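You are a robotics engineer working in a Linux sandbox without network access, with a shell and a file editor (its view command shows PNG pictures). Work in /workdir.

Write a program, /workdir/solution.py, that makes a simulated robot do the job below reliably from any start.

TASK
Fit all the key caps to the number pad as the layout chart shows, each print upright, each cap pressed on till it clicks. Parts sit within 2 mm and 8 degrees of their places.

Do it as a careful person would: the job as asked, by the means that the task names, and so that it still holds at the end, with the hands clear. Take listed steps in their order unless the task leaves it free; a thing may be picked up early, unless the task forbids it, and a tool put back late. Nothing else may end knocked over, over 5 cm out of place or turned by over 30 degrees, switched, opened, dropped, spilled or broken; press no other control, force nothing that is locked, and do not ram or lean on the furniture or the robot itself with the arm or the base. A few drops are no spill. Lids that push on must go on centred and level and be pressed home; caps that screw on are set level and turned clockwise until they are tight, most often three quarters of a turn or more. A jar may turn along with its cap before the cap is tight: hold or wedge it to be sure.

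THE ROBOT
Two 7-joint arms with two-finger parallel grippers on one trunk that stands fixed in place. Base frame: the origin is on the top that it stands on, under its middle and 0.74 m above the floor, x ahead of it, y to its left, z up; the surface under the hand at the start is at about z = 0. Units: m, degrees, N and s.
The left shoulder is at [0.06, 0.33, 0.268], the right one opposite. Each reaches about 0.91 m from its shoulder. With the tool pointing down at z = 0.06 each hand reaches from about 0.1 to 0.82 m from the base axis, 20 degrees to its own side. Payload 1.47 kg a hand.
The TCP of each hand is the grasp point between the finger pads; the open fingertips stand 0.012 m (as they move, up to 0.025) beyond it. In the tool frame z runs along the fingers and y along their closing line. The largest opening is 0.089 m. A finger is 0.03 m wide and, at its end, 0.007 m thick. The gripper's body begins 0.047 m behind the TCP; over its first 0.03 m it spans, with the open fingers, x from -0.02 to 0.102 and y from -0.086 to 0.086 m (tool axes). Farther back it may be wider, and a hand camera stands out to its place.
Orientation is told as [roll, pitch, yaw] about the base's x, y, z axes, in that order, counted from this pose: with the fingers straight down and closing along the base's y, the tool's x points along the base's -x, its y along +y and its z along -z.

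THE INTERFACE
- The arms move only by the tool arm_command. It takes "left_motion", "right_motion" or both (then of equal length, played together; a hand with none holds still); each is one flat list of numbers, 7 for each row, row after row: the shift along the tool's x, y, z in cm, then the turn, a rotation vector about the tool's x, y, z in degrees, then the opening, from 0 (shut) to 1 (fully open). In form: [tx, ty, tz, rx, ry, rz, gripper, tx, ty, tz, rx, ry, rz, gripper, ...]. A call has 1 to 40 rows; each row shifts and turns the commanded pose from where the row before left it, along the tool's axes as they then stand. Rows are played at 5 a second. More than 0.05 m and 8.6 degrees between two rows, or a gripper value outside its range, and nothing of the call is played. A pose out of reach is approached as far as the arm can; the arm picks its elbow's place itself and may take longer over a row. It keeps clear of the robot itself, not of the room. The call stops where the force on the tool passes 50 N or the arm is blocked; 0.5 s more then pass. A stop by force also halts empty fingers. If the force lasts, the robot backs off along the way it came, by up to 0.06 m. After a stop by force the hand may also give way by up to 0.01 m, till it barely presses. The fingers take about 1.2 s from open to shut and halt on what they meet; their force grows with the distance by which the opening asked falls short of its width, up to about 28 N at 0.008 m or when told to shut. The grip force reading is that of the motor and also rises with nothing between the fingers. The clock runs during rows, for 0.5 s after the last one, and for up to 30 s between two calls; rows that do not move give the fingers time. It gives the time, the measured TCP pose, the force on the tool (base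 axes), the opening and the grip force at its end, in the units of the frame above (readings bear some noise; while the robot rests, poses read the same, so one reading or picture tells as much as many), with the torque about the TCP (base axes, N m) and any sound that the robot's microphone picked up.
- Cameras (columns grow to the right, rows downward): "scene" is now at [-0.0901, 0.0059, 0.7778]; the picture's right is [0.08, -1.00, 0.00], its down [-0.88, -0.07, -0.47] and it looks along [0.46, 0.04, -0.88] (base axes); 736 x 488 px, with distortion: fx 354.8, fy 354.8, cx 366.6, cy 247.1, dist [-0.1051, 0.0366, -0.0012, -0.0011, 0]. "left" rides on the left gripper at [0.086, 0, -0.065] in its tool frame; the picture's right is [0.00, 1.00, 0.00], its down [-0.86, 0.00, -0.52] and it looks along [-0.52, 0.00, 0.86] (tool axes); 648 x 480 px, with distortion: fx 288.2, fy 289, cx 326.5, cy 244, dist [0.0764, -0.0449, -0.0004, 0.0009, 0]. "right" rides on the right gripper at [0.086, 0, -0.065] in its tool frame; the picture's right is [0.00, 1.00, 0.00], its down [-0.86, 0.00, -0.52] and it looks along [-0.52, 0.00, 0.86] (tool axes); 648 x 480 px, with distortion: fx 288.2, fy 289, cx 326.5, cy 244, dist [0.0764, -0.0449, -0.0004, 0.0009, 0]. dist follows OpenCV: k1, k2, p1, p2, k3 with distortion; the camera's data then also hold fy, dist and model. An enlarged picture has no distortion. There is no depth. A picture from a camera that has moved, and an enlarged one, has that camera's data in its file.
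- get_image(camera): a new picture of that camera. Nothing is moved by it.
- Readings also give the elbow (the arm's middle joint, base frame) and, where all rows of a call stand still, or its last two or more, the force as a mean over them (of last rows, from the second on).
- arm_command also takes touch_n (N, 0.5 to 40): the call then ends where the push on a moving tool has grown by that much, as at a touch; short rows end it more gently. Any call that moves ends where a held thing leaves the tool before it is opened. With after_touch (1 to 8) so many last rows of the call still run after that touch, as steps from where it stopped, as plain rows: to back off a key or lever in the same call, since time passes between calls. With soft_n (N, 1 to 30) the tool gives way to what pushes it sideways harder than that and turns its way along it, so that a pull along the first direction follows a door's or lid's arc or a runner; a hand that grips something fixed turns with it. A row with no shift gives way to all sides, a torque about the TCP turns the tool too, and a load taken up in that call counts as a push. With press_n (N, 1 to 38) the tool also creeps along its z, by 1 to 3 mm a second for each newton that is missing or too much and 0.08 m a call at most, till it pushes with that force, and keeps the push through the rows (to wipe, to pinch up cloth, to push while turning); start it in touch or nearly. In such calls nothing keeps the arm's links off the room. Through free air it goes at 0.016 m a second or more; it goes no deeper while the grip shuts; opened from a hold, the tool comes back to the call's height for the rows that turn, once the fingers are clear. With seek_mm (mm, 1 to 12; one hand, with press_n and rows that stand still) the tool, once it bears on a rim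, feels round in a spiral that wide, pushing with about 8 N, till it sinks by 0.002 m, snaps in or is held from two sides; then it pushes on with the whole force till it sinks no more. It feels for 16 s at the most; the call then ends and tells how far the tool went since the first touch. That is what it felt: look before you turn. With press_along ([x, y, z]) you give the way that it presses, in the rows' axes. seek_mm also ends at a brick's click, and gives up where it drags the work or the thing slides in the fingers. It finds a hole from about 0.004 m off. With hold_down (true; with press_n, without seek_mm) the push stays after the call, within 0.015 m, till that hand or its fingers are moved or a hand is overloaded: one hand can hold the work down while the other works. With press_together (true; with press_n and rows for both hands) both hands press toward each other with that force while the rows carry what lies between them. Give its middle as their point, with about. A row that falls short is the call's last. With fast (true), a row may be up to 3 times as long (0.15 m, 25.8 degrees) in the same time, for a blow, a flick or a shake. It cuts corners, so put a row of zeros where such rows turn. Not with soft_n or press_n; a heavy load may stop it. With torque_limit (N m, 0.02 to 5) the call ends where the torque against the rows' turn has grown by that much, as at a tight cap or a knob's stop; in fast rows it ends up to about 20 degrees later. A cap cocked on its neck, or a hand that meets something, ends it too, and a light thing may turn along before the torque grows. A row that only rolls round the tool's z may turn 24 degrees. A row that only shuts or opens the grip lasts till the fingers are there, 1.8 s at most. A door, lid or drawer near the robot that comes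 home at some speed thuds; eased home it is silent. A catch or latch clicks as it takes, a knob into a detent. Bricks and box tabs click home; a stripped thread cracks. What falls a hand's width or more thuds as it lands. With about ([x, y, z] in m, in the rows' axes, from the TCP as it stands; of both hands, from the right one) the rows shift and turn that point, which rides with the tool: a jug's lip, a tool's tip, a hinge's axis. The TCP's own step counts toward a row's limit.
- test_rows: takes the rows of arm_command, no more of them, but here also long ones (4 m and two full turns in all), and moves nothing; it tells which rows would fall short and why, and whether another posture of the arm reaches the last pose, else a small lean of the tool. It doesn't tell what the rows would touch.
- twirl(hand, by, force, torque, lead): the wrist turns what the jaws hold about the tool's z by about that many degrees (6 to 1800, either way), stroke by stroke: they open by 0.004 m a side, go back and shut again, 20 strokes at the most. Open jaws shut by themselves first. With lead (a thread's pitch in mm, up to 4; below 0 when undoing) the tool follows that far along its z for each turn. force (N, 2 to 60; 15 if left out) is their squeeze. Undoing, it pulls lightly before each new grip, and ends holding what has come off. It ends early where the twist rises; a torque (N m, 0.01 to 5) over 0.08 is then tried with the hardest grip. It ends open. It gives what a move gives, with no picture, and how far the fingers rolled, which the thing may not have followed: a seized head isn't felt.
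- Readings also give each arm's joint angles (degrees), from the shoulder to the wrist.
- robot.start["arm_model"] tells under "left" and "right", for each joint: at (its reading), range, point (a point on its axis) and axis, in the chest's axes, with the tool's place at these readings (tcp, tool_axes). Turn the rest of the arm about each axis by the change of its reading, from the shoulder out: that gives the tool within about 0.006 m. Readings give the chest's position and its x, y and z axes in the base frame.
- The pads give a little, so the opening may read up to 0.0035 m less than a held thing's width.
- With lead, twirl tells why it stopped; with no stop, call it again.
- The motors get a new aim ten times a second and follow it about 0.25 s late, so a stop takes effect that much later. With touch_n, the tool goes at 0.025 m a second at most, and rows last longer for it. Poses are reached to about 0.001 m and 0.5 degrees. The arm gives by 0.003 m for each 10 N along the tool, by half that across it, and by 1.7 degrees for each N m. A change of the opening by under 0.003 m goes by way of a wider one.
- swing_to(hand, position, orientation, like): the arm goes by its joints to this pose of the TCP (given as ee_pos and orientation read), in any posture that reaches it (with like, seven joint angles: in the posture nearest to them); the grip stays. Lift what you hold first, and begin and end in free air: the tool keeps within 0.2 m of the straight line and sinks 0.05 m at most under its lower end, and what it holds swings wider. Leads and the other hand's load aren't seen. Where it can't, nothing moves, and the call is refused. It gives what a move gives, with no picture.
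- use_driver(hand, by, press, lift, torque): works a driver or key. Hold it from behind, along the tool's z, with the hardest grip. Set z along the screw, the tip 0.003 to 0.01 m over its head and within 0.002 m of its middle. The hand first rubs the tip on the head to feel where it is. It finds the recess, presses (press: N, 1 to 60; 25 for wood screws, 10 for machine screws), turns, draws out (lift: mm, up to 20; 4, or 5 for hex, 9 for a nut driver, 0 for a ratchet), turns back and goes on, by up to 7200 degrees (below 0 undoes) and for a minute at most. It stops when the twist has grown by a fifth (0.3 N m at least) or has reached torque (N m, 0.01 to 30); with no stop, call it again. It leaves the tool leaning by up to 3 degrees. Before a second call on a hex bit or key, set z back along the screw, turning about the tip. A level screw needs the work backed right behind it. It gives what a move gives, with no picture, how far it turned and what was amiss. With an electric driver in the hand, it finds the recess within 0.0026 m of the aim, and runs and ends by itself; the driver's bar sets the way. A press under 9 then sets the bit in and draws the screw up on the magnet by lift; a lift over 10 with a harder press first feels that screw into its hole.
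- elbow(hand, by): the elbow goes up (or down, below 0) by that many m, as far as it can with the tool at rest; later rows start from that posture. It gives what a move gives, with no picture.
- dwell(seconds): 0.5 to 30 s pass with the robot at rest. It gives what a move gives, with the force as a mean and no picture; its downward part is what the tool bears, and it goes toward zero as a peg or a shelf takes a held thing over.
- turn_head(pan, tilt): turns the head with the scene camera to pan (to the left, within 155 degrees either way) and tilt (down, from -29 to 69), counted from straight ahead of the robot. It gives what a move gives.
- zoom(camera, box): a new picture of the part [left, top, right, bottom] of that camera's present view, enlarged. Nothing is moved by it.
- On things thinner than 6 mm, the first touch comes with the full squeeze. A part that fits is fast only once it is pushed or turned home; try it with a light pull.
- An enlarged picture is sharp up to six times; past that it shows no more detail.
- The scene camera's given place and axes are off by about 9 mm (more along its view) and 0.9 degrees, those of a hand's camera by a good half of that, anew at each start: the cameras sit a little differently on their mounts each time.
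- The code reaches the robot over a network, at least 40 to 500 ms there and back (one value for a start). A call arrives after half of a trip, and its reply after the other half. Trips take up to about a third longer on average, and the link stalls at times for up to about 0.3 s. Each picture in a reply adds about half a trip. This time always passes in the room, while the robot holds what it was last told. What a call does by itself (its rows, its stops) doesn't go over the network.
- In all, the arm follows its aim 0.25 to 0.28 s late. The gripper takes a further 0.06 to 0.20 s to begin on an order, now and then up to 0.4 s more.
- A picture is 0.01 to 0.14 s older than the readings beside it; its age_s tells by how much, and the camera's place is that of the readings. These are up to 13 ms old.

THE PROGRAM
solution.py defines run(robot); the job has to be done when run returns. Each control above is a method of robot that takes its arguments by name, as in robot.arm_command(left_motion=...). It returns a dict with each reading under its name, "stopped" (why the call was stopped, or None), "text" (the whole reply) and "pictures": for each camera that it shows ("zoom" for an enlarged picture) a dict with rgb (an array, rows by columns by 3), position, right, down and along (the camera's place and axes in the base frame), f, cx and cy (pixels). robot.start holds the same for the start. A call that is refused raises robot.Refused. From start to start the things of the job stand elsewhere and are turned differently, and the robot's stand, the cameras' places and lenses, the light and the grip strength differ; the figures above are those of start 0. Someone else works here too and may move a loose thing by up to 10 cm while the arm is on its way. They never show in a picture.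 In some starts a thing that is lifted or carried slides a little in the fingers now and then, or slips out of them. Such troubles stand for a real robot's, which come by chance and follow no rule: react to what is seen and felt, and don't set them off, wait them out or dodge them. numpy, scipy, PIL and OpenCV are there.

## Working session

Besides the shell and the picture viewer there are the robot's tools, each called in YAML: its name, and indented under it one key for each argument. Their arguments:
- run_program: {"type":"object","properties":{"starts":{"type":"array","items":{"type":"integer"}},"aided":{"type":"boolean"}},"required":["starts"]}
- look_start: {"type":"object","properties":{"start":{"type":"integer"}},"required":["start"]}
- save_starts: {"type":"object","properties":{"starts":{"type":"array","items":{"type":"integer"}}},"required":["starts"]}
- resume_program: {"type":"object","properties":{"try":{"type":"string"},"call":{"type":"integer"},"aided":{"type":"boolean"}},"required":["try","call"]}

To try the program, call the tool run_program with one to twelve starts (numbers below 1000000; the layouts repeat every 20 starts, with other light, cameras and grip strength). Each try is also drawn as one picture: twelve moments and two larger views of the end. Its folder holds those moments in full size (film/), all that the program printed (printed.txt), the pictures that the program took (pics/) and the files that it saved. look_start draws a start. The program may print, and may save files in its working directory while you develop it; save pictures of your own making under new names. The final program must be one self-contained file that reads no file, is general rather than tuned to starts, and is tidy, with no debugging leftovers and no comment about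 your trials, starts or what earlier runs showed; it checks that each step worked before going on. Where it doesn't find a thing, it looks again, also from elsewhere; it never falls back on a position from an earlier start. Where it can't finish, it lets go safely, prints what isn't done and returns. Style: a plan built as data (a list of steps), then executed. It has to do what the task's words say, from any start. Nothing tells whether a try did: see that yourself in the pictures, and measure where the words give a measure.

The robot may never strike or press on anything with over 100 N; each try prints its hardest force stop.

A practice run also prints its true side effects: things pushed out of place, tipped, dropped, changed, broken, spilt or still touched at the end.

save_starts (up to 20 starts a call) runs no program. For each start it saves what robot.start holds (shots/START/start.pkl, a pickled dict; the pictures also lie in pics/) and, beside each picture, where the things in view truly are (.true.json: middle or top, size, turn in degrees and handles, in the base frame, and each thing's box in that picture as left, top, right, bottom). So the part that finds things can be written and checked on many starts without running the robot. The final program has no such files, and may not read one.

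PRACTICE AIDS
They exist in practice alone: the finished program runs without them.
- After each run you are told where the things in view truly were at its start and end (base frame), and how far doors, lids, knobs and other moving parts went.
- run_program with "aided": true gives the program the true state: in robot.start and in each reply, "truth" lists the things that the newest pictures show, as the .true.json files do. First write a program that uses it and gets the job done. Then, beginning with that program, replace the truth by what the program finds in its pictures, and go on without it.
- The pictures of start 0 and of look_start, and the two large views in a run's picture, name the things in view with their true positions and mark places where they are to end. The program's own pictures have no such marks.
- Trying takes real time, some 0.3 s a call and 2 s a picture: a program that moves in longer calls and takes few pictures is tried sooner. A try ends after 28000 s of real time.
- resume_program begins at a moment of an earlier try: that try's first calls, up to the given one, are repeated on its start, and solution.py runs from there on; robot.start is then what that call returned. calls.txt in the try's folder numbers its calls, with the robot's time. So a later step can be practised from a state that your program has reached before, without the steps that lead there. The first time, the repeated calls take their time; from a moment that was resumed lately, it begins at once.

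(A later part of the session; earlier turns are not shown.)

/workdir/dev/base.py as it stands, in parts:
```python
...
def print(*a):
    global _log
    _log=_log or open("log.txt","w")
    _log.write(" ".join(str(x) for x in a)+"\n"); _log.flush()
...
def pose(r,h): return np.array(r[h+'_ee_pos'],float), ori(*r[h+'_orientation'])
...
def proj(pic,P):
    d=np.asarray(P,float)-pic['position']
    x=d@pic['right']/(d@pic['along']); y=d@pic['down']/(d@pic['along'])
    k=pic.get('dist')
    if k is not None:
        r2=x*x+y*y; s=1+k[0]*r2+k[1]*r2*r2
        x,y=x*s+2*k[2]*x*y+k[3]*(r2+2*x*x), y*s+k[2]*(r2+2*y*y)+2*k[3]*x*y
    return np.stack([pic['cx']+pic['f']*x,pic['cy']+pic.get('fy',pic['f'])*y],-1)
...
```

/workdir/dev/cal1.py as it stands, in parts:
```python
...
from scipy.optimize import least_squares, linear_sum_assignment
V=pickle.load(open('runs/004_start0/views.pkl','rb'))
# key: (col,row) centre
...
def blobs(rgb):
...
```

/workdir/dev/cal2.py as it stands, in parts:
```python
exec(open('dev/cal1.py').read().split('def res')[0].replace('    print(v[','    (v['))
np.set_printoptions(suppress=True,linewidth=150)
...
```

run_program:
  starts: [100,104,107,110,112,114,116,118,119,113]
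  aided: true

```text
start 100: the program ran to its end; ended at 92 s after 63 calls; force stops 0; side effects: none; picture: runs/009_start100/film.png
truly, at the start (base frame, m): key cap middle [0.31, 0.343, 0.006], turned -60.0 degrees; key cap middle [0.452, 0.304, 0.02], turned -134.0 degrees; key cap middle [0.351, -0.198, 0.02], turned -80.0 degrees; key cap middle [0.485, 0.055, 0.02], turned 170.0 degrees; key cap middle [0.216, -0.202, 0.02], turned 74.0 degrees; key cap middle [0.286, 0.184, 0.02], turned -43.0 degrees; key cap middle [0.224, 0.034, 0.02], turned 55.0 degrees; key cap middle [0.204, -0.017, 0.02], turned 121.0 degrees; key cap middle [0.295, 0.071, 0.02], turned 104.0 degrees; key cap middle [0.343, 0.239, 0.02], turned -81.0 degrees; key cap middle [0.477, -0.041, 0.02], turned -62.0 degrees; key cap middle [0.461, 0.202, 0.02], turned -111.0 degrees; key cap middle [0.399, 0.102, 0.02], turned -81.0 degrees; key cap middle [0.257, -0.145, 0.02], turned -46.0 degrees; key cap middle [0.265, -0.318, 0.02], turned -67.0 degrees; key cap middle [0.163, -0.093, 0.008], turned 96.0 degrees
truly, at the end (base frame, m): key cap middle [0.31, 0.343, 0.006], turned -60.0 degrees; key cap middle [0.452, 0.304, 0.02], turned -134.0 degrees; key cap middle [0.351, -0.198, 0.02], turned -80.0 degrees; key cap middle [0.485, 0.055, 0.02], turned 170.0 degrees; key cap middle [0.216, -0.202, 0.02], turned 74.0 degrees; key cap middle [0.286, 0.184, 0.02], turned -43.0 degrees; key cap middle [0.224, 0.034, 0.02], turned 55.0 degrees; key cap middle [0.204, -0.017, 0.02], turned 121.0 degrees; key cap middle [0.295, 0.071, 0.02], turned 104.0 degrees; key cap middle [0.343, 0.239, 0.02], turned -81.0 degrees; key cap middle [0.477, -0.041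, 0.02], turned -62.0 degrees; key cap middle [0.461, 0.202, 0.02], turned -111.0 degrees; key cap middle [0.399, 0.102, 0.02], turned -81.0 degrees; key cap middle [0.257, -0.145, 0.02], turned -46.0 degrees; key cap middle [0.265, -0.318, 0.02], turned -67.0 degrees; key cap middle [0.163, -0.093, 0.008], turned 96.0 degrees

start 104: the program ran to its end; ended at 108 s after 68 calls; force stops 0; side effects: none; picture: runs/009_start104/film.png
truly, at the start (base frame, m): key cap middle [0.461, 0.28, 0.02], turned -36.0 degrees; key cap middle [0.436, 0.328, 0.02], turned 82.0 degrees; key cap middle [0.224, 0.308, 0.02], turned -5.0 degrees; key cap middle [0.401, 0.288, 0.02], turned -129.0 degrees; key cap middle [0.413, -0.156, 0.02], turned 97.0 degrees; key cap middle [0.272, 0.249, 0.02], turned 36.0 degrees; key cap middle [0.232, -0.01, 0.02], turned -51.0 degrees; key cap middle [0.148, 0.236, 0.006], turned -15.0 degrees; key cap middle [0.22, -0.064, 0.02], turned 34.0 degrees; key cap middle [0.493, 0.208, 0.02], turned 87.0 degrees; key cap middle [0.403, 0.394, 0.006], turned -64.0 degrees; key cap middle [0.243, 0.052, 0.02], turned -76.0 degrees; key cap middle [0.47, -0.023, 0.02], turned -124.0 degrees; key cap middle [0.294, -0.262, 0.02], turned -81.0 degrees; key cap middle [0.384, -0.308, 0.006], turned -100.0 degrees; key cap middle [0.451, -0.2, 0.02], turned -30.0 degrees
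truly, at the end (base frame, m): key cap middle [0.461, 0.28, 0.02], turned -36.0 degrees; key cap middle [0.436, 0.328, 0.02], turned 82.0 degrees; key cap middle [0.224, 0.308, 0.02], turned -5.0 degrees; key cap middle [0.401, 0.288, 0.02], turned -129.0 degrees; key cap middle [0.413, -0.156, 0.02], turned 97.0 degrees; key cap middle [0.272, 0.249, 0.02], turned 36.0 degrees; key cap middle [0.232, -0.01, 0.02], turned -51.0 degrees; key cap middle [0.148, 0.236, 0.006], turned -15.0 degrees; key cap middle [0.22, -0.064, 0.02], turned 34.0 degrees; key cap middle [0.493, 0.208, 0.02], turned 87.0 degrees; key cap middle [0.403, 0.394, 0.006], turned -64.0 degrees; key cap middle [0.243, 0.052, 0.02], turned -76.0 degrees; key cap middle [0.47, -0.023, 0.02], turned -124.0 degrees; key cap middle [0.294, -0.262, 0.02], turned -81.0 degrees; key cap middle [0.384, -0.308, 0.006], turned -100.0 degrees; key cap middle [0.451, -0.2, 0.02], turned -30.0 degrees

start 107: the program ran to its end; ended at 123 s after 68 calls; force stops 0; side effects: none; picture: runs/009_start107/film.png
truly, at the start (base frame, m): key cap middle [0.473, 0.079, 0.02], turned -147.0 degrees; key cap middle [0.166, -0.055, 0.006], turned -136.0 degrees; key cap middle [0.314, 0.166, 0.02], turned -105.0 degrees; key cap middle [0.372, 0.022, 0.02], turned -95.0 degrees; key cap middle [0.492, -0.248, 0.02], turned -86.0 degrees; key cap middle [0.151, 0.083, 0.006], turned 85.0 degrees; key cap middle [0.262, -0.368, 0.02], turned -104.0 degrees; key cap middle [0.426, -0.141, 0.02], turned 70.0 degrees; key cap middle [0.438, -0.296, 0.02], turned -150.0 degrees; key cap middle [0.364, 0.239, 0.02], turned -100.0 degrees; key cap middle [0.292, 0.248, 0.02], turned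 133.0 degrees; key cap middle [0.406, 0.158, 0.02], turned 100.0 degrees; key cap middle [0.366, 0.092, 0.02], turned 45.0 degrees; key cap middle [0.299, -0.33, 0.02], turned -96.0 degrees; key cap middle [0.469, -0.369, 0.02], turned 132.0 degrees; key cap middle [0.395, -0.394, 0.014], turned -90.0 degrees
truly, at the end (base frame, m): key cap middle [0.473, 0.079, 0.02], turned -147.0 degrees; key cap middle [0.166, -0.055, 0.006], turned -136.0 degrees; key cap middle [0.314, 0.166, 0.02], turned -105.0 degrees; key cap middle [0.372, 0.022, 0.02], turned -95.0 degrees; key cap middle [0.492, -0.248, 0.02], turned -86.0 degrees; key cap middle [0.151, 0.083, 0.006], turned 85.0 degrees; key cap middle [0.262, -0.368, 0.02], turned -104.0 degrees; key cap middle [0.426, -0.141, 0.02], turned 70.0 degrees; key cap middle [0.438, -0.296, 0.02], turned -150.0 degrees; key cap middle [0.364, 0.239, 0.02], turned -100.0 degrees; key cap middle [0.292, 0.248, 0.02], turned 133.0 degrees; key cap middle [0.406, 0.158, 0.02], turned 100.0 degrees; key cap middle [0.366, 0.092, 0.02], turned 45.0 degrees; key cap middle [0.299, -0.33, 0.02], turned -96.0 degrees; key cap middle [0.469, -0.369, 0.02], turned 132.0 degrees; key cap middle [0.395, -0.394, 0.014], turned -90.0 degrees

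start 110: the program ran to its end; ended at 84 s after 63 calls; force stops 0; side effects: none; picture: runs/009_start110/film.png
truly, at the start (base frame, m): key cap middle [0.191, 0.21, 0.02], turned 135.0 degrees; key cap middle [0.41, -0.131, 0.02], turned -89.0 degrees; key cap middle [0.471, 0.081, 0.02], turned -83.0 degrees; key cap middle [0.441, 0.122, 0.02], turned 5.0 degrees; key cap middle [0.196, -0.307, 0.02], turned 46.0 degrees; key cap middle [0.374, 0.244, 0.02], turned 169.0 degrees; key cap middle [0.181, -0.198, 0.02], turned -23.0 degrees; key cap middle [0.471, 0.235, 0.02], turned 148.0 degrees; key cap middle [0.378, -0.398, 0.008], turned 88.0 degrees; key cap middle [0.203, 0.079, 0.02], turned -157.0 degrees; key cap middle [0.501, 0.122, 0.02], turned 89.0 degrees; key cap middle [0.201, 0.245, 0.02], turned -92.0 degrees; key cap middle [0.232, -0.243, 0.02], turned -92.0 degrees; key cap middle [0.218, -0.209, 0.02], turned 132.0 degrees; key cap middle [0.414, -0.405, 0.008], turned -92.0 degrees; key cap middle [0.466, -0.045, 0.02], turned -95.0 degrees
truly, at the end (base frame, m): key cap middle [0.191, 0.21, 0.02], turned 135.0 degrees; key cap middle [0.41, -0.131, 0.02], turned -89.0 degrees; key cap middle [0.471, 0.081, 0.02], turned -83.0 degrees; key cap middle [0.441, 0.122, 0.02], turned 5.0 degrees; key cap middle [0.196, -0.307, 0.02], turned 46.0 degrees; key cap middle [0.374, 0.244, 0.02], turned 169.0 degrees; key cap middle [0.181, -0.198, 0.02], turned -23.0 degrees; key cap middle [0.471, 0.235, 0.02], turned 148.0 degrees; key cap middle [0.378, -0.398, 0.008], turned 88.0 degrees; key cap middle [0.203, 0.079, 0.02], turned -157.0 degrees; key cap middle [0.501, 0.122, 0.02], turned 89.0 degrees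; key cap middle [0.201, 0.245, 0.02], turned -92.0 degrees; key cap middle [0.232, -0.243, 0.02], turned -92.0 degrees; key cap middle [0.218, -0.209, 0.02], turned 132.0 degrees; key cap middle [0.414, -0.405, 0.008], turned -92.0 degrees; key cap middle [0.466, -0.045, 0.02], turned -95.0 degrees

start 112: the program ran to its end; ended at 89 s after 63 calls; force stops 0; side effects: none; picture: runs/009_start112/film.png
truly, at the start (base frame, m): key cap middle [0.389, -0.062, 0.02], turned -111.0 degrees; key cap middle [0.273, 0.074, 0.02], turned 16.0 degrees; key cap middle [0.186, 0.053, 0.02], turned -132.0 degrees; key cap middle [0.39, 0.034, 0.02], turned 179.0 degrees; key cap middle [0.413, -0.109, 0.02], turned 1.0 degrees; key cap middle [0.132, 0.239, 0.02], turned -53.0 degrees; key cap middle [0.394, -0.173, 0.02], turned 107.0 degrees; key cap middle [0.389, 0.26, 0.02], turned -164.0 degrees; key cap middle [0.453, -0.218, 0.02], turned -159.0 degrees; key cap middle [0.343, 0.309, 0.02], turned -38.0 degrees; key cap middle [0.112, 0.158, 0.008], turned 179.0 degrees; key cap middle [0.176, 0.256, 0.02], turned 3.0 degrees; key cap middle [0.22, -0.297, 0.02], turned -148.0 degrees; key cap middle [0.345, -0.24, 0.02], turned 169.0 degrees; key cap middle [0.203, -0.345, 0.014], turned 130.0 degrees; key cap middle [0.338, 0.091, 0.02], turned -38.0 degrees
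truly, at the end (base frame, m): key cap middle [0.389, -0.062, 0.02], turned -111.0 degrees; key cap middle [0.273, 0.074, 0.02], turned 16.0 degrees; key cap middle [0.186, 0.053, 0.02], turned -132.0 degrees; key cap middle [0.39, 0.034, 0.02], turned 179.0 degrees; key cap middle [0.413, -0.109, 0.02], turned 1.0 degrees; key cap middle [0.132, 0.239, 0.02], turned -53.0 degrees; key cap middle [0.394, -0.173, 0.02], turned 107.0 degrees; key cap middle [0.389, 0.26, 0.02], turned -164.0 degrees; key cap middle [0.453, -0.218, 0.02], turned -159.0 degrees; key cap middle [0.343, 0.309, 0.02], turned -38.0 degrees; key cap middle [0.112, 0.158, 0.008], turned 179.0 degrees; key cap middle [0.176, 0.256, 0.02], turned 3.0 degrees; key cap middle [0.22, -0.297, 0.02], turned -148.0 degrees; key cap middle [0.345, -0.24, 0.02], turned 169.0 degrees; key cap middle [0.203, -0.345, 0.014], turned 130.0 degrees; key cap middle [0.338, 0.091, 0.02], turned -38.0 degrees

start 114: the program ran to its end; ended at 105 s after 78 calls; force stops 0; side effects: none; picture: runs/009_start114/film.png
truly, at the start (base frame, m): key cap middle [0.258, 0.033, 0.02], turned 109.0 degrees; key cap middle [0.4, 0.351, 0.008], turned -82.0 degrees; key cap middle [0.354, 0.318, 0.02], turned -120.0 degrees; key cap middle [0.387, 0.26, 0.02], turned 53.0 degrees; key cap middle [0.194, -0.116, 0.02], turned -112.0 degrees; key cap middle [0.213, 0.364, 0.006], turned 138.0 degrees; key cap middle [0.234, -0.168, 0.02], turned -72.0 degrees; key cap middle [0.403, -0.09, 0.02], turned -47.0 degrees; key cap middle [0.211, -0.243, 0.02], turned 21.0 degrees; key cap middle [0.207, -0.012, 0.02], turned 23.0 degrees; key cap middle [0.484, 0.152, 0.02], turned 41.0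 degrees; key cap middle [0.167, 0.096, 0.006], turned -122.0 degrees; key cap middle [0.156, -0.191, 0.008], turned -27.0 degrees; key cap middle [0.369, -0.347, 0.008], turned -136.0 degrees; key cap middle [0.321, -0.299, 0.02], turned -176.0 degrees; key cap middle [0.26, -0.303, 0.02], turned -116.0 degrees
truly, at the end (base frame, m): key cap middle [0.258, 0.033, 0.02], turned 109.0 degrees; key cap middle [0.4, 0.351, 0.008], turned -82.0 degrees; key cap middle [0.354, 0.318, 0.02], turned -120.0 degrees; key cap middle [0.387, 0.26, 0.02], turned 53.0 degrees; key cap middle [0.194, -0.116, 0.02], turned -112.0 degrees; key cap middle [0.213, 0.364, 0.006], turned 138.0 degrees; key cap middle [0.234, -0.168, 0.02], turned -72.0 degrees; key cap middle [0.403, -0.09, 0.02], turned -47.0 degrees; key cap middle [0.211, -0.243, 0.02], turned 21.0 degrees; key cap middle [0.207, -0.012, 0.02], turned 23.0 degrees; key cap middle [0.484, 0.152, 0.02], turned 41.0 degrees; key cap middle [0.167, 0.096, 0.006], turned -122.0 degrees; key cap middle [0.156, -0.191, 0.008], turned -27.0 degrees; key cap middle [0.369, -0.347, 0.008], turned -136.0 degrees; key cap middle [0.321, -0.299, 0.02], turned -176.0 degrees; key cap middle [0.26, -0.303, 0.02], turned -116.0 degrees

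start 116: the program ran to its end; ended at 99 s after 68 calls; force stops 0; side effects: none; picture: runs/009_start116/film.png
truly, at the start (base frame, m): key cap middle [0.414, 0.005, 0.02], turned -75.0 degrees; key cap middle [0.335, 0.366, 0.02], turned 49.0 degrees; key cap middle [0.2, -0.061, 0.02], turned -56.0 degrees; key cap middle [0.312, 0.323, 0.02], turned 171.0 degrees; key cap middle [0.202, -0.27, 0.02], turned 133.0 degrees; key cap middle [0.119, 0.028, 0.006], turned 2.0 degrees; key cap middle [0.396, -0.095, 0.02], turned 164.0 degrees; key cap middle [0.42, 0.324, 0.02], turned 126.0 degrees; key cap middle [0.429, -0.198, 0.02], turned 75.0 degrees; key cap middle [0.377, -0.054, 0.02], turned -76.0 degrees; key cap middle [0.313, 0.203, 0.02], turned 20.0 degrees; key cap middle [0.279, 0.401, 0.008], turned 118.0 degrees; key cap middle [0.139, 0.123, 0.02], turned -146.0 degrees; key cap middle [0.382, 0.053, 0.02], turned -106.0 degrees; key cap middle [0.309, -0.054, 0.02], turned 51.0 degrees; key cap middle [0.116, -0.101, 0.008], turned -83.0 degrees
truly, at the end (base frame, m): key cap middle [0.414, 0.005, 0.02], turned -75.0 degrees; key cap middle [0.335, 0.366, 0.02], turned 49.0 degrees; key cap middle [0.2, -0.061, 0.02], turned -56.0 degrees; key cap middle [0.312, 0.323, 0.02], turned 171.0 degrees; key cap middle [0.202, -0.27, 0.02], turned 133.0 degrees; key cap middle [0.119, 0.028, 0.006], turned 2.0 degrees; key cap middle [0.396, -0.095, 0.02], turned 164.0 degrees; key cap middle [0.42, 0.324, 0.02], turned 126.0 degrees; key cap middle [0.429, -0.198, 0.02], turned 75.0 degrees; key cap middle [0.377, -0.054, 0.02], turned -76.0 degrees; key cap middle [0.313, 0.203, 0.02], turned 20.0 degrees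; key cap middle [0.279, 0.401, 0.008], turned 118.0 degrees; key cap middle [0.139, 0.123, 0.02], turned -146.0 degrees; key cap middle [0.382, 0.053, 0.02], turned -106.0 degrees; key cap middle [0.309, -0.054, 0.02], turned 51.0 degrees; key cap middle [0.116, -0.101, 0.008], turned -83.0 degrees

start 118: the program ran to its end; ended at 82 s after 58 calls; force stops 0; side effects: none; picture: runs/009_start118/film.png
truly, at the start (base frame, m): key cap middle [0.325, 0.136, 0.02], turned -63.0 degrees; key cap middle [0.316, -0.043, 0.02], turned 119.0 degrees; key cap middle [0.366, 0.163, 0.02], turned -150.0 degrees; key cap middle [0.215, 0.308, 0.02], turned -1.0 degrees; key cap middle [0.48, -0.11, 0.02], turned -78.0 degrees; key cap middle [0.28, 0.351, 0.02], turned -41.0 degrees; key cap middle [0.267, -0.02, 0.02], turned 82.0 degrees; key cap middle [0.171, 0.096, 0.016], turned 80.0 degrees; key cap middle [0.466, 0.044, 0.02], turned -147.0 degrees; key cap middle [0.401, 0.217, 0.02], turned 67.0 degrees; key cap middle [0.216, 0.005, 0.02], turned 87.0 degrees; key cap middle [0.423, 0.37, 0.02], turned -166.0 degrees; key cap middle [0.221, 0.091, 0.02], turned 157.0 degrees; key cap middle [0.339, -0.205, 0.02], turned -34.0 degrees; key cap middle [0.208, -0.236, 0.02], turned -56.0 degrees; key cap middle [0.286, -0.273, 0.02], turned 141.0 degrees
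truly, at the end (base frame, m): key cap middle [0.325, 0.136, 0.02], turned -63.0 degrees; key cap middle [0.316, -0.043, 0.02], turned 119.0 degrees; key cap middle [0.366, 0.163, 0.02], turned -150.0 degrees; key cap middle [0.215, 0.308, 0.02], turned -1.0 degrees; key cap middle [0.48, -0.11, 0.02], turned -78.0 degrees; key cap middle [0.28, 0.351, 0.02], turned -41.0 degrees; key cap middle [0.267, -0.02, 0.02], turned 82.0 degrees; key cap middle [0.171, 0.096, 0.016], turned 80.0 degrees; key cap middle [0.466, 0.044, 0.02], turned -147.0 degrees; key cap middle [0.401, 0.217, 0.02], turned 67.0 degrees; key cap middle [0.216, 0.005, 0.02], turned 87.0 degrees; key cap middle [0.423, 0.37, 0.02], turned -166.0 degrees; key cap middle [0.221, 0.091, 0.02], turned 157.0 degrees; key cap middle [0.339, -0.205, 0.02], turned -34.0 degrees; key cap middle [0.208, -0.236, 0.02], turned -56.0 degrees; key cap middle [0.286, -0.273, 0.02], turned 141.0 degrees

start 119: the program ran to its end; ended at 96 s after 68 calls; force stops 0; side effects: none; picture: runs/009_start119/film.png
truly, at the start (base frame, m): key cap middle [0.203, 0.211, 0.02], turned -4.0 degrees; key cap middle [0.399, 0.293, 0.006], turned 175.0 degrees; key cap middle [0.382, 0.196, 0.02], turned -30.0 degrees; key cap middle [0.437, 0.215, 0.02], turned 89.0 degrees; key cap middle [0.345, -0.399, 0.008], turned -93.0 degrees; key cap middle [0.262, 0.228, 0.02], turned 124.0 degrees; key cap middle [0.225, -0.117, 0.02], turned -126.0 degrees; key cap middle [0.479, -0.077, 0.02], turned -138.0 degrees; key cap middle [0.384, -0.189, 0.02], turned 33.0 degrees; key cap middle [0.172, -0.19, 0.008], turned -1.0 degrees; key cap middle [0.209, -0.045, 0.02], turned -152.0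 degrees; key cap middle [0.249, 0.276, 0.02], turned -159.0 degrees; key cap middle [0.201, 0.11, 0.02], turned 26.0 degrees; key cap middle [0.489, -0.008, 0.02], turned 92.0 degrees; key cap middle [0.278, -0.377, 0.02], turned -52.0 degrees; key cap middle [0.301, -0.294, 0.02], turned 129.0 degrees
truly, at the end (base frame, m): key cap middle [0.203, 0.211, 0.02], turned -4.0 degrees; key cap middle [0.399, 0.293, 0.006], turned 175.0 degrees; key cap middle [0.382, 0.196, 0.02], turned -30.0 degrees; key cap middle [0.437, 0.215, 0.02], turned 89.0 degrees; key cap middle [0.345, -0.399, 0.008], turned -93.0 degrees; key cap middle [0.262, 0.228, 0.02], turned 124.0 degrees; key cap middle [0.225, -0.117, 0.02], turned -126.0 degrees; key cap middle [0.479, -0.077, 0.02], turned -138.0 degrees; key cap middle [0.384, -0.189, 0.02], turned 33.0 degrees; key cap middle [0.172, -0.19, 0.008], turned -1.0 degrees; key cap middle [0.209, -0.045, 0.02], turned -152.0 degrees; key cap middle [0.249, 0.276, 0.02], turned -159.0 degrees; key cap middle [0.201, 0.11, 0.02], turned 26.0 degrees; key cap middle [0.489, -0.008, 0.02], turned 92.0 degrees; key cap middle [0.278, -0.377, 0.02], turned -52.0 degrees; key cap middle [0.301, -0.294, 0.02], turned 129.0 degrees

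start 113: the program ran to its end; ended at 90 s after 63 calls; force stops 0; side effects: none; picture: runs/009_start113/film.png
truly, at the start (base frame, m): key cap middle [0.249, 0.236, 0.02], turned 73.0 degrees; key cap middle [0.452, 0.268, 0.02], turned -136.0 degrees; key cap middle [0.379, 0.028, 0.02], turned 49.0 degrees; key cap middle [0.49, 0.12, 0.02], turned 97.0 degrees; key cap middle [0.161, -0.218, 0.008], turned -135.0 degrees; key cap middle [0.182, -0.061, 0.02], turned 130.0 degrees; key cap middle [0.347, -0.122, 0.02], turned 131.0 degrees; key cap middle [0.252, 0.295, 0.006], turned -77.0 degrees; key cap middle [0.462, -0.374, 0.02], turned -169.0 degrees; key cap middle [0.453, -0.214, 0.02], turned 59.0 degrees; key cap middle [0.492, 0.18, 0.02], turned 175.0 degrees; key cap middle [0.244, -0.01, 0.02], turned -100.0 degrees; key cap middle [0.213, 0.064, 0.02], turned -100.0 degrees; key cap middle [0.227, -0.188, 0.02], turned 100.0 degrees; key cap middle [0.483, 0.003, 0.02], turned 43.0 degrees; key cap middle [0.367, -0.216, 0.02], turned -17.0 degrees
truly, at the end (base frame, m): key cap middle [0.249, 0.236, 0.02], turned 73.0 degrees; key cap middle [0.452, 0.268, 0.02], turned -136.0 degrees; key cap middle [0.379, 0.028, 0.02], turned 49.0 degrees; key cap middle [0.49, 0.12, 0.02], turned 97.0 degrees; key cap middle [0.161, -0.218, 0.008], turned -135.0 degrees; key cap middle [0.182, -0.061, 0.02], turned 130.0 degrees; key cap middle [0.347, -0.122, 0.02], turned 131.0 degrees; key cap middle [0.252, 0.295, 0.006], turned -77.0 degrees; key cap middle [0.462, -0.374, 0.02], turned -169.0 degrees; key cap middle [0.453, -0.214, 0.02], turned 59.0 degrees; key cap middle [0.492, 0.18, 0.02], turned 175.0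 degrees; key cap middle [0.244, -0.01, 0.02], turned -100.0 degrees; key cap middle [0.213, 0.064, 0.02], turned -100.0 degrees; key cap middle [0.227, -0.188, 0.02], turned 100.0 degrees; key cap middle [0.483, 0.003, 0.02], turned 43.0 degrees; key cap middle [0.367, -0.216, 0.02], turned -17.0 degrees
```

```bash
ls /workdir/runs
```

```text
002_start7
003_start0
004_start0
005_start0
006_start0
007_start0
008_start0
009_start100
009_start104
009_start107
009_start110
009_start112
009_start113
009_start114
009_start116
009_start118
009_start119
```

```bash
cd /workdir; cat > dev/odd.py <<'E'
import pickle,glob,cv2,numpy as np
ims=[]
for d in sorted(glob.glob('runs/009_*')):
    V=pickle.load(open(d+'/views.pkl','rb')); seen=set()
    for v in V:
        if v['tag']=='cap' and v['t']['centre'][2]<0.019 and v['i'] not in seen:
            seen.add(v['i']); im=cv2.resize(v['pic']['rgb'][:,:,::-1],(260,192),interpolation=cv2.INTER_AREA)
            cv2.putText(im,f"{d[-3:]} {v['i']} t{v['t']['tilt']}",(3,14),0,0.45,(0,0,255),1); ims.append(im)
while len(ims)%5: ims.append(ims[0]*0)
cv2.imwrite('v/a.png',np.vstack([np.hstack(ims[i:i+5]) for i in range(0,len(ims),5)]))
E
python3 dev/odd.py
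```

```text
(no output)
```

View /workdir/v/a.png

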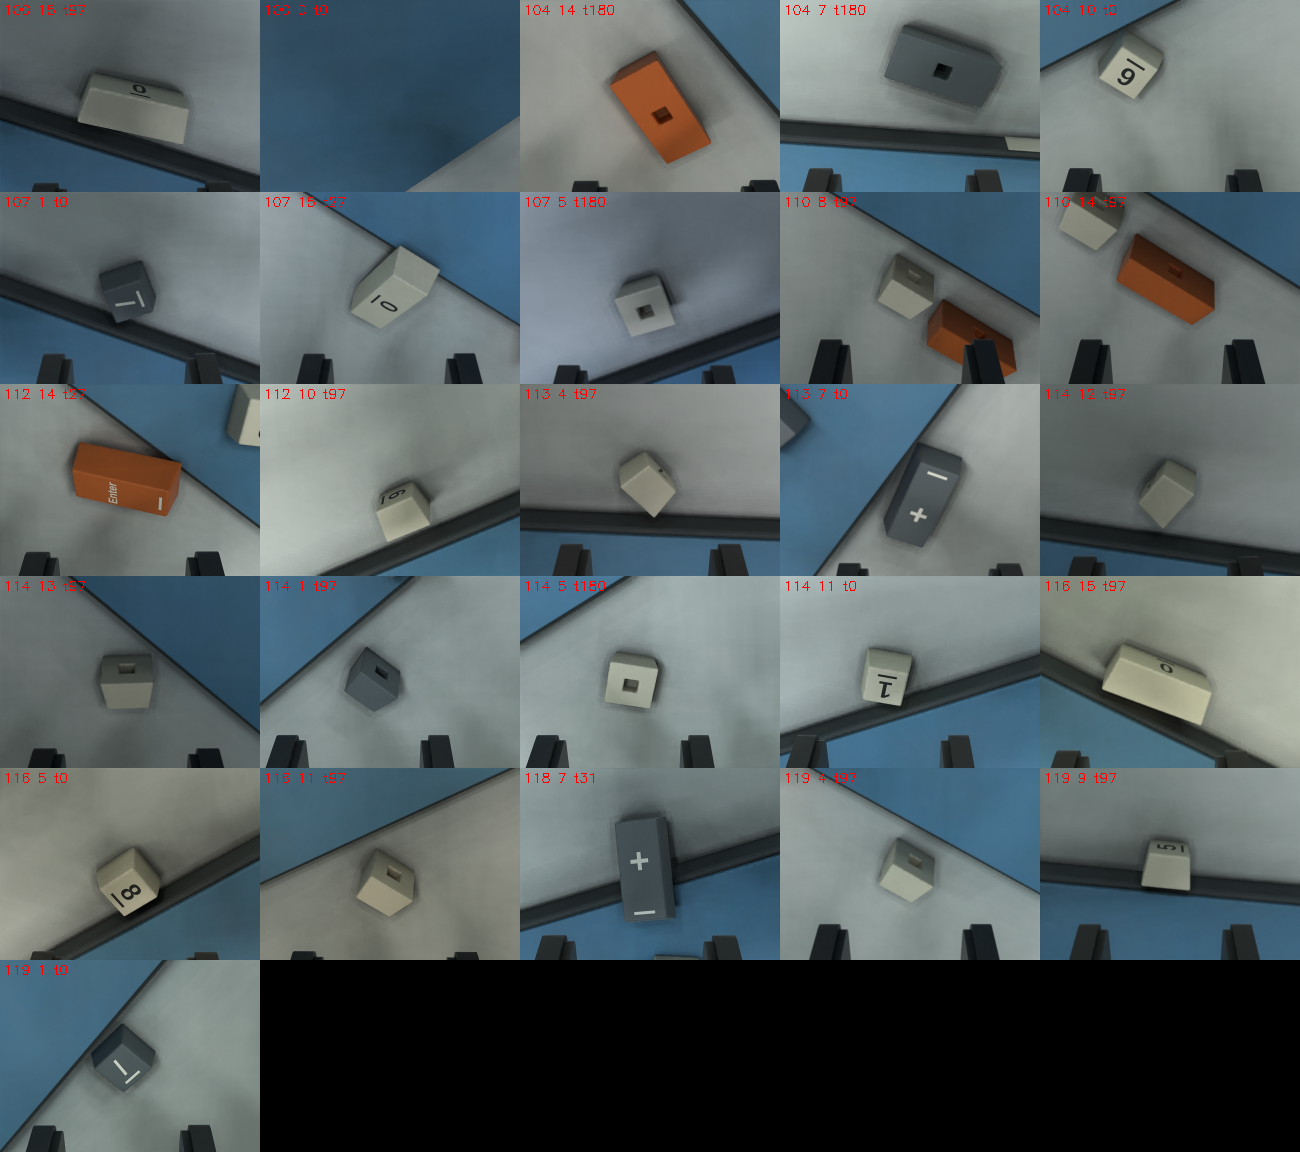

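```bash
cd /workdir; grep -h "\['" runs/009_*/log.txt | cut -c1-200 | head; python3 - <<'E'
import re,glob,numpy as np,pickle
for f in sorted(glob.glob('runs/009_*/log.txt')):
    L=open(f).read().split('\n'); n=0
    for l in L:
        m=re.search(r' e \[([^\]]*)\]',l)
        if m:
            e=np.array(m.group(1).split(),float)
            if np.abs(e).max()>7 and n<2: print(f[9:17],l[:90]); n+=1
V=pickle.load(open('runs/009_start100/views.pkl','rb'))
for v in V:
    if v['cam']=='left': print(v['tag'],v['r']['left_ee_pos'],v['r']['left_orientation'],v['r']['left_joint angles'],[l[:150] for l in v['r']['text'].split('\n') if 'short' in l or 'allow' in l])
E
```

```text
start100 l 56.8 [329.7  49.8 148.3] e [-7.7 49.8 24.6] [-0.2, 0.0, -0.1] F [-0.1, -0.1, 0.2] w 0.08
start100 l 58.0 [330.3  50.  147.1] e [-14.7  18.3  38.4] [-0.1, 0.0, 0.4] F [-0.1, 0.2, 0.3] w 0.0
start104 l 71.5 [162.1 224.1  91.3] e [ 14.1 -11.9   5.3] [0.0, 0.3, 4.5] F [0.4, 0.6, 0.2] w 0.029
start104 l 75.5 [161.6 225.   91.8] e [ 13.6 -11.    5.8] [0.3, -0.3, 109.2] F [0.4, 0.1, -0.2] w 0
start110 r 41.2 [ 195.3 -307.1  110.9] e [-0.7 -0.1 -9.1] [-0.1, -0.3, -66.5] F [0.4, 0.2, 0.7] w 0
start110 r 43.7 [397.2  12.1  89.3] e [-68.8  57.1 -10.7] [0.0, 0.1, -19.8] F [0.6, 0.2, 0.1] w 0.0
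start118 l 81.7 [309.1 368.  280.4] e [   9.1 -102.   -49.6] [-0.2, 0.0, 16.9] F [2.1, -0.1, 0.3] w
pad [0.3297, 0.0498, 0.1483] [-0.2, 0.0, -0.1] [-47.8, -76.3, 72.7, 134.4, 68.4, 92.4, 175.2] ["left hand out of reach, approached as far as the arm can: row 11 (row 11: the arm would meet the robot's body; short by 0.013 m and 0.0 degrees)", "left joints allow a turn about the tool's z of: [360.0, 0.0]"]
pad [0.3303, 0.05, 0.1471] [-0.1, 0.0, 0.4] [-48.3, -77.6, 72.6, 134.3, 69.2, 93.5, 175.3] ["left hand out of reach, approached as far as the arm can: row 1 (row 1: the arm would meet the robot's body; short by 0.004 m and 7.0 degrees)", "left joints allow a turn about the tool's z of: [360.0, 0.0]"]
pad [0.3301, 0.0501, 0.1471] [-0.1, 0.1, 0.4] [-48.3, -77.6, 72.6, 134.3, 69.2, 93.5, 175.3] ["left hand out of reach, approached as far as the arm can: row 1 (row 1: the arm would meet the robot's body; short by 0.003 m and 8.0 degrees)", "left joints allow a turn about the tool's z of: [360.0, 0.0]"]
cap [0.3766, -0.291, 0.1106] [-0.3, -0.1, -131.3] [-92.4, -72.1, 111.1, 48.1, 62.9, 87.4, 92.2] ["left joints allow a turn about the tool's z of: [270.0, -80.0]"]
cap [0.3769, -0.2927, 0.1099] [0.0, 0.0, -46.1] [-91.0, -80.4, 91.9, 47.0, 81.7, 95.1, 175.6] ['left hand out of reach, approached as far as the arm can: row 12 (row 12: joint 7 at its end (1 is at the shoulder); short by 0.0 m and 5.0 degrees)', "left joints allow a turn about the tool's z of: [350.0, 0.0]"]
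cap [0.279, -0.1068, 0.1226] [0.0, -0.2, -172.2] [-45.5, -50.9, 95.2, 117.2, 55.8, 69.6, 33.4] ["left joints allow a turn about the tool's z of: [240.0, -20.0]"]
cap [0.56, -0.0259, 0.1216] [0.3, 0.2, 172.1] [-100.5, -54.8, 114.0, 85.4, 51.5, 73.3, -0.3] ["left joints allow a turn about the tool's z of: [190.0, -180.0]"]
cap [0.308, 0.0366, 0.1245] [0.0, -0.4, -172.3] [-35.3, -46.9, 79.2, 139.1, 52.6, 65.1, 17.6] ["left joints allow a turn about the tool's z of: [220.0, -100.0]"]
cap [0.2538, -0.2088, 0.126] [-0.3, -0.1, -126.9] [-55.1, -58.3, 102.0, 95.8, 58.9, 77.0, 89.3] ["left joints allow a turn about the tool's z of: [290.0, -10.0]"]
```

```bash
cd /workdir; cat > dev/cal4.py <<'E'
import sys,glob; sys.path.insert(0,'dev')
from base import ori,pose,proj,Rot,np,cv2,pickle
from scipy.optimize import least_squares, linear_sum_assignment
from scipy.sparse import lil_matrix
np.set_printoptions(suppress=True,linewidth=170,precision=2)
src=open('dev/cal1.py').read()
exec(src[src.index('K=['):src.index('for v in V:')])
a=np.radians(31.13)
RC=np.array([[0,1,0],[-np.cos(a),0,-np.sin(a)],[-np.sin(a),0,np.cos(a)]]).T
sets=[]
for d in ['runs/004_start0']+sorted(glob.glob('runs/009_*')):
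    V=pickle.load(open(d+'/views.pkl','rb'))
    for h in ('right','left'):
        S=[]
        for v in V:
            if v['tag']!='pad' or v['cam']!=h: continue
            b,_=blobs(v['pic']['rgb'])
            if len(b)!=17: continue
            q=proj(v['pic'],np.array([0.345,0,0.035])+G*0.019); 
            p,R=pose(v['r'],h); pic=v['pic']
            rays=np.c_[(b-[pic['cx'],pic['cy']])/pic['f'],np.ones(17)]@(R@RC).T; c=p+R@[.086,0,-.065]
            W=c+rays*((0.035-c[2])/rays[:,2:])
            i,j=linear_sum_assignment((((G*0.019+W.mean(0))[:,None]-W[None])**2).sum(2))
            S.append((p,R,pic['f'],np.array([pic['cx'],pic['cy']]),b[j],W.mean(0)))
        print(d[-8:],h,len(S),end='; ')
        if len(S)>=3 and np.ptp([s[1][0,0] for s in S])>1: sets.append((d[-4:]+h,S))
def res1(x,S,g):
    out=[]
    P=np.array([0.345,0,0.035])+x[:3]*1e-3+Rot.from_euler('z',x[3],degrees=True).apply(G*g[0]*1e-3)
    for p,R,f,c,b,_ in S:
        Rc=R@RC@Rot.from_rotvec(x[7:10],degrees=True).as_matrix(); pc=p+R@([.086,0,-.065]+x[4:7]*1e-3)
        s=np.linalg.norm((pc-P)[:,:2],axis=1)/(pc-P)[:,2]
        d=(P+np.outer(s*g[1]*1e-3,[0,0,1])-pc)@Rc
        out.append(c+f*d[:,:2]/d[:,2:]-b)
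    return np.array(out)
for g in ((19.05,0),(19.05,0.5),(19.05,1),(19.0,0.5),(19.1,0.5)):
    X=[];E=[]
    for n,S in sets:
        def r(x):
            e=res1(x,S,g); m=e.mean(1,keepdims=True)
            return np.r_[((e-m)/0.2).ravel(),(m/0.8).ravel(),x[4:7]/4,x[7:]/0.6]
        s=least_squares(r,np.zeros(10)); X.append(s.x); e=res1(s.x,S,g); E.append([(e-e.mean(1,keepdims=True)).std(),e.mean(1).std()])
    X=np.array(X); print('\n',g,'z',X[:,2].mean().round(2),X[:,2].std().round(2),'res',np.mean(E,0).round(3),'mount mean',X[:,4:].mean(0))
    if g==(19.05,0.5):
        for (n,S),x in zip(sets,X): print(n,x)
E
python3 dev/cal4.py
```

```text
4_start0 right 8; 4_start0 left 8; start100 right 3; start100 left 3; start104 right 2; start104 left 2; start107 right 2; start107 left 2; start110 right 2; start110 left 2; start112 right 1; start112 left 1; start113 right 1; start113 left 1; start114 right 3; start114 left 3; start116 right 0; start116 left 0; start118 right 2; start118 left 1; start119 right 2; start119 left 2; 
 (19.05, 0) z -0.03 0.49 res [0.13 0.79] mount mean [ 0.29  1.29  1.58  0.36 -0.25  0.12]

 (19.05, 0.5) z 0.38 0.49 res [0.13 0.65] mount mean [ 0.8   1.29  1.22  0.19 -0.25  0.11]
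art0right [-0.03 -0.12  0.91  0.08  5.84 -1.45 -0.89  0.21 -0.29 -0.18]
art0left [ 0.13 -0.03 -0.15  0.06  1.05 -0.87  5.14  0.26 -0.73 -0.03]
t100right [ 0.02 -0.39  0.21  0.2  -2.59 -0.48  7.76 -0.16  0.12  0.29]
t114right [-0.14 -0.02  1.01 -0.41 -2.37  2.26  1.18  0.62 -0.44  0.38]
t114left [ 0.04 -0.17 -0.08 -0.18  2.06  7.   -7.07  0.04  0.07  0.12]

 (19.05, 1) z 0.79 0.49 res [0.13 0.73] mount mean [ 1.31  1.3   0.87  0.03 -0.25  0.11]

 (19.0, 0.5) z 0.29 0.49 res [0.13 0.66] mount mean [ 0.54  1.29  1.69  0.19 -0.25  0.12]

 (19.1, 0.5) z 0.47 0.49 res [0.13 0.64] mount mean [ 1.05  1.3   0.76  0.19 -0.25  0.11]
```

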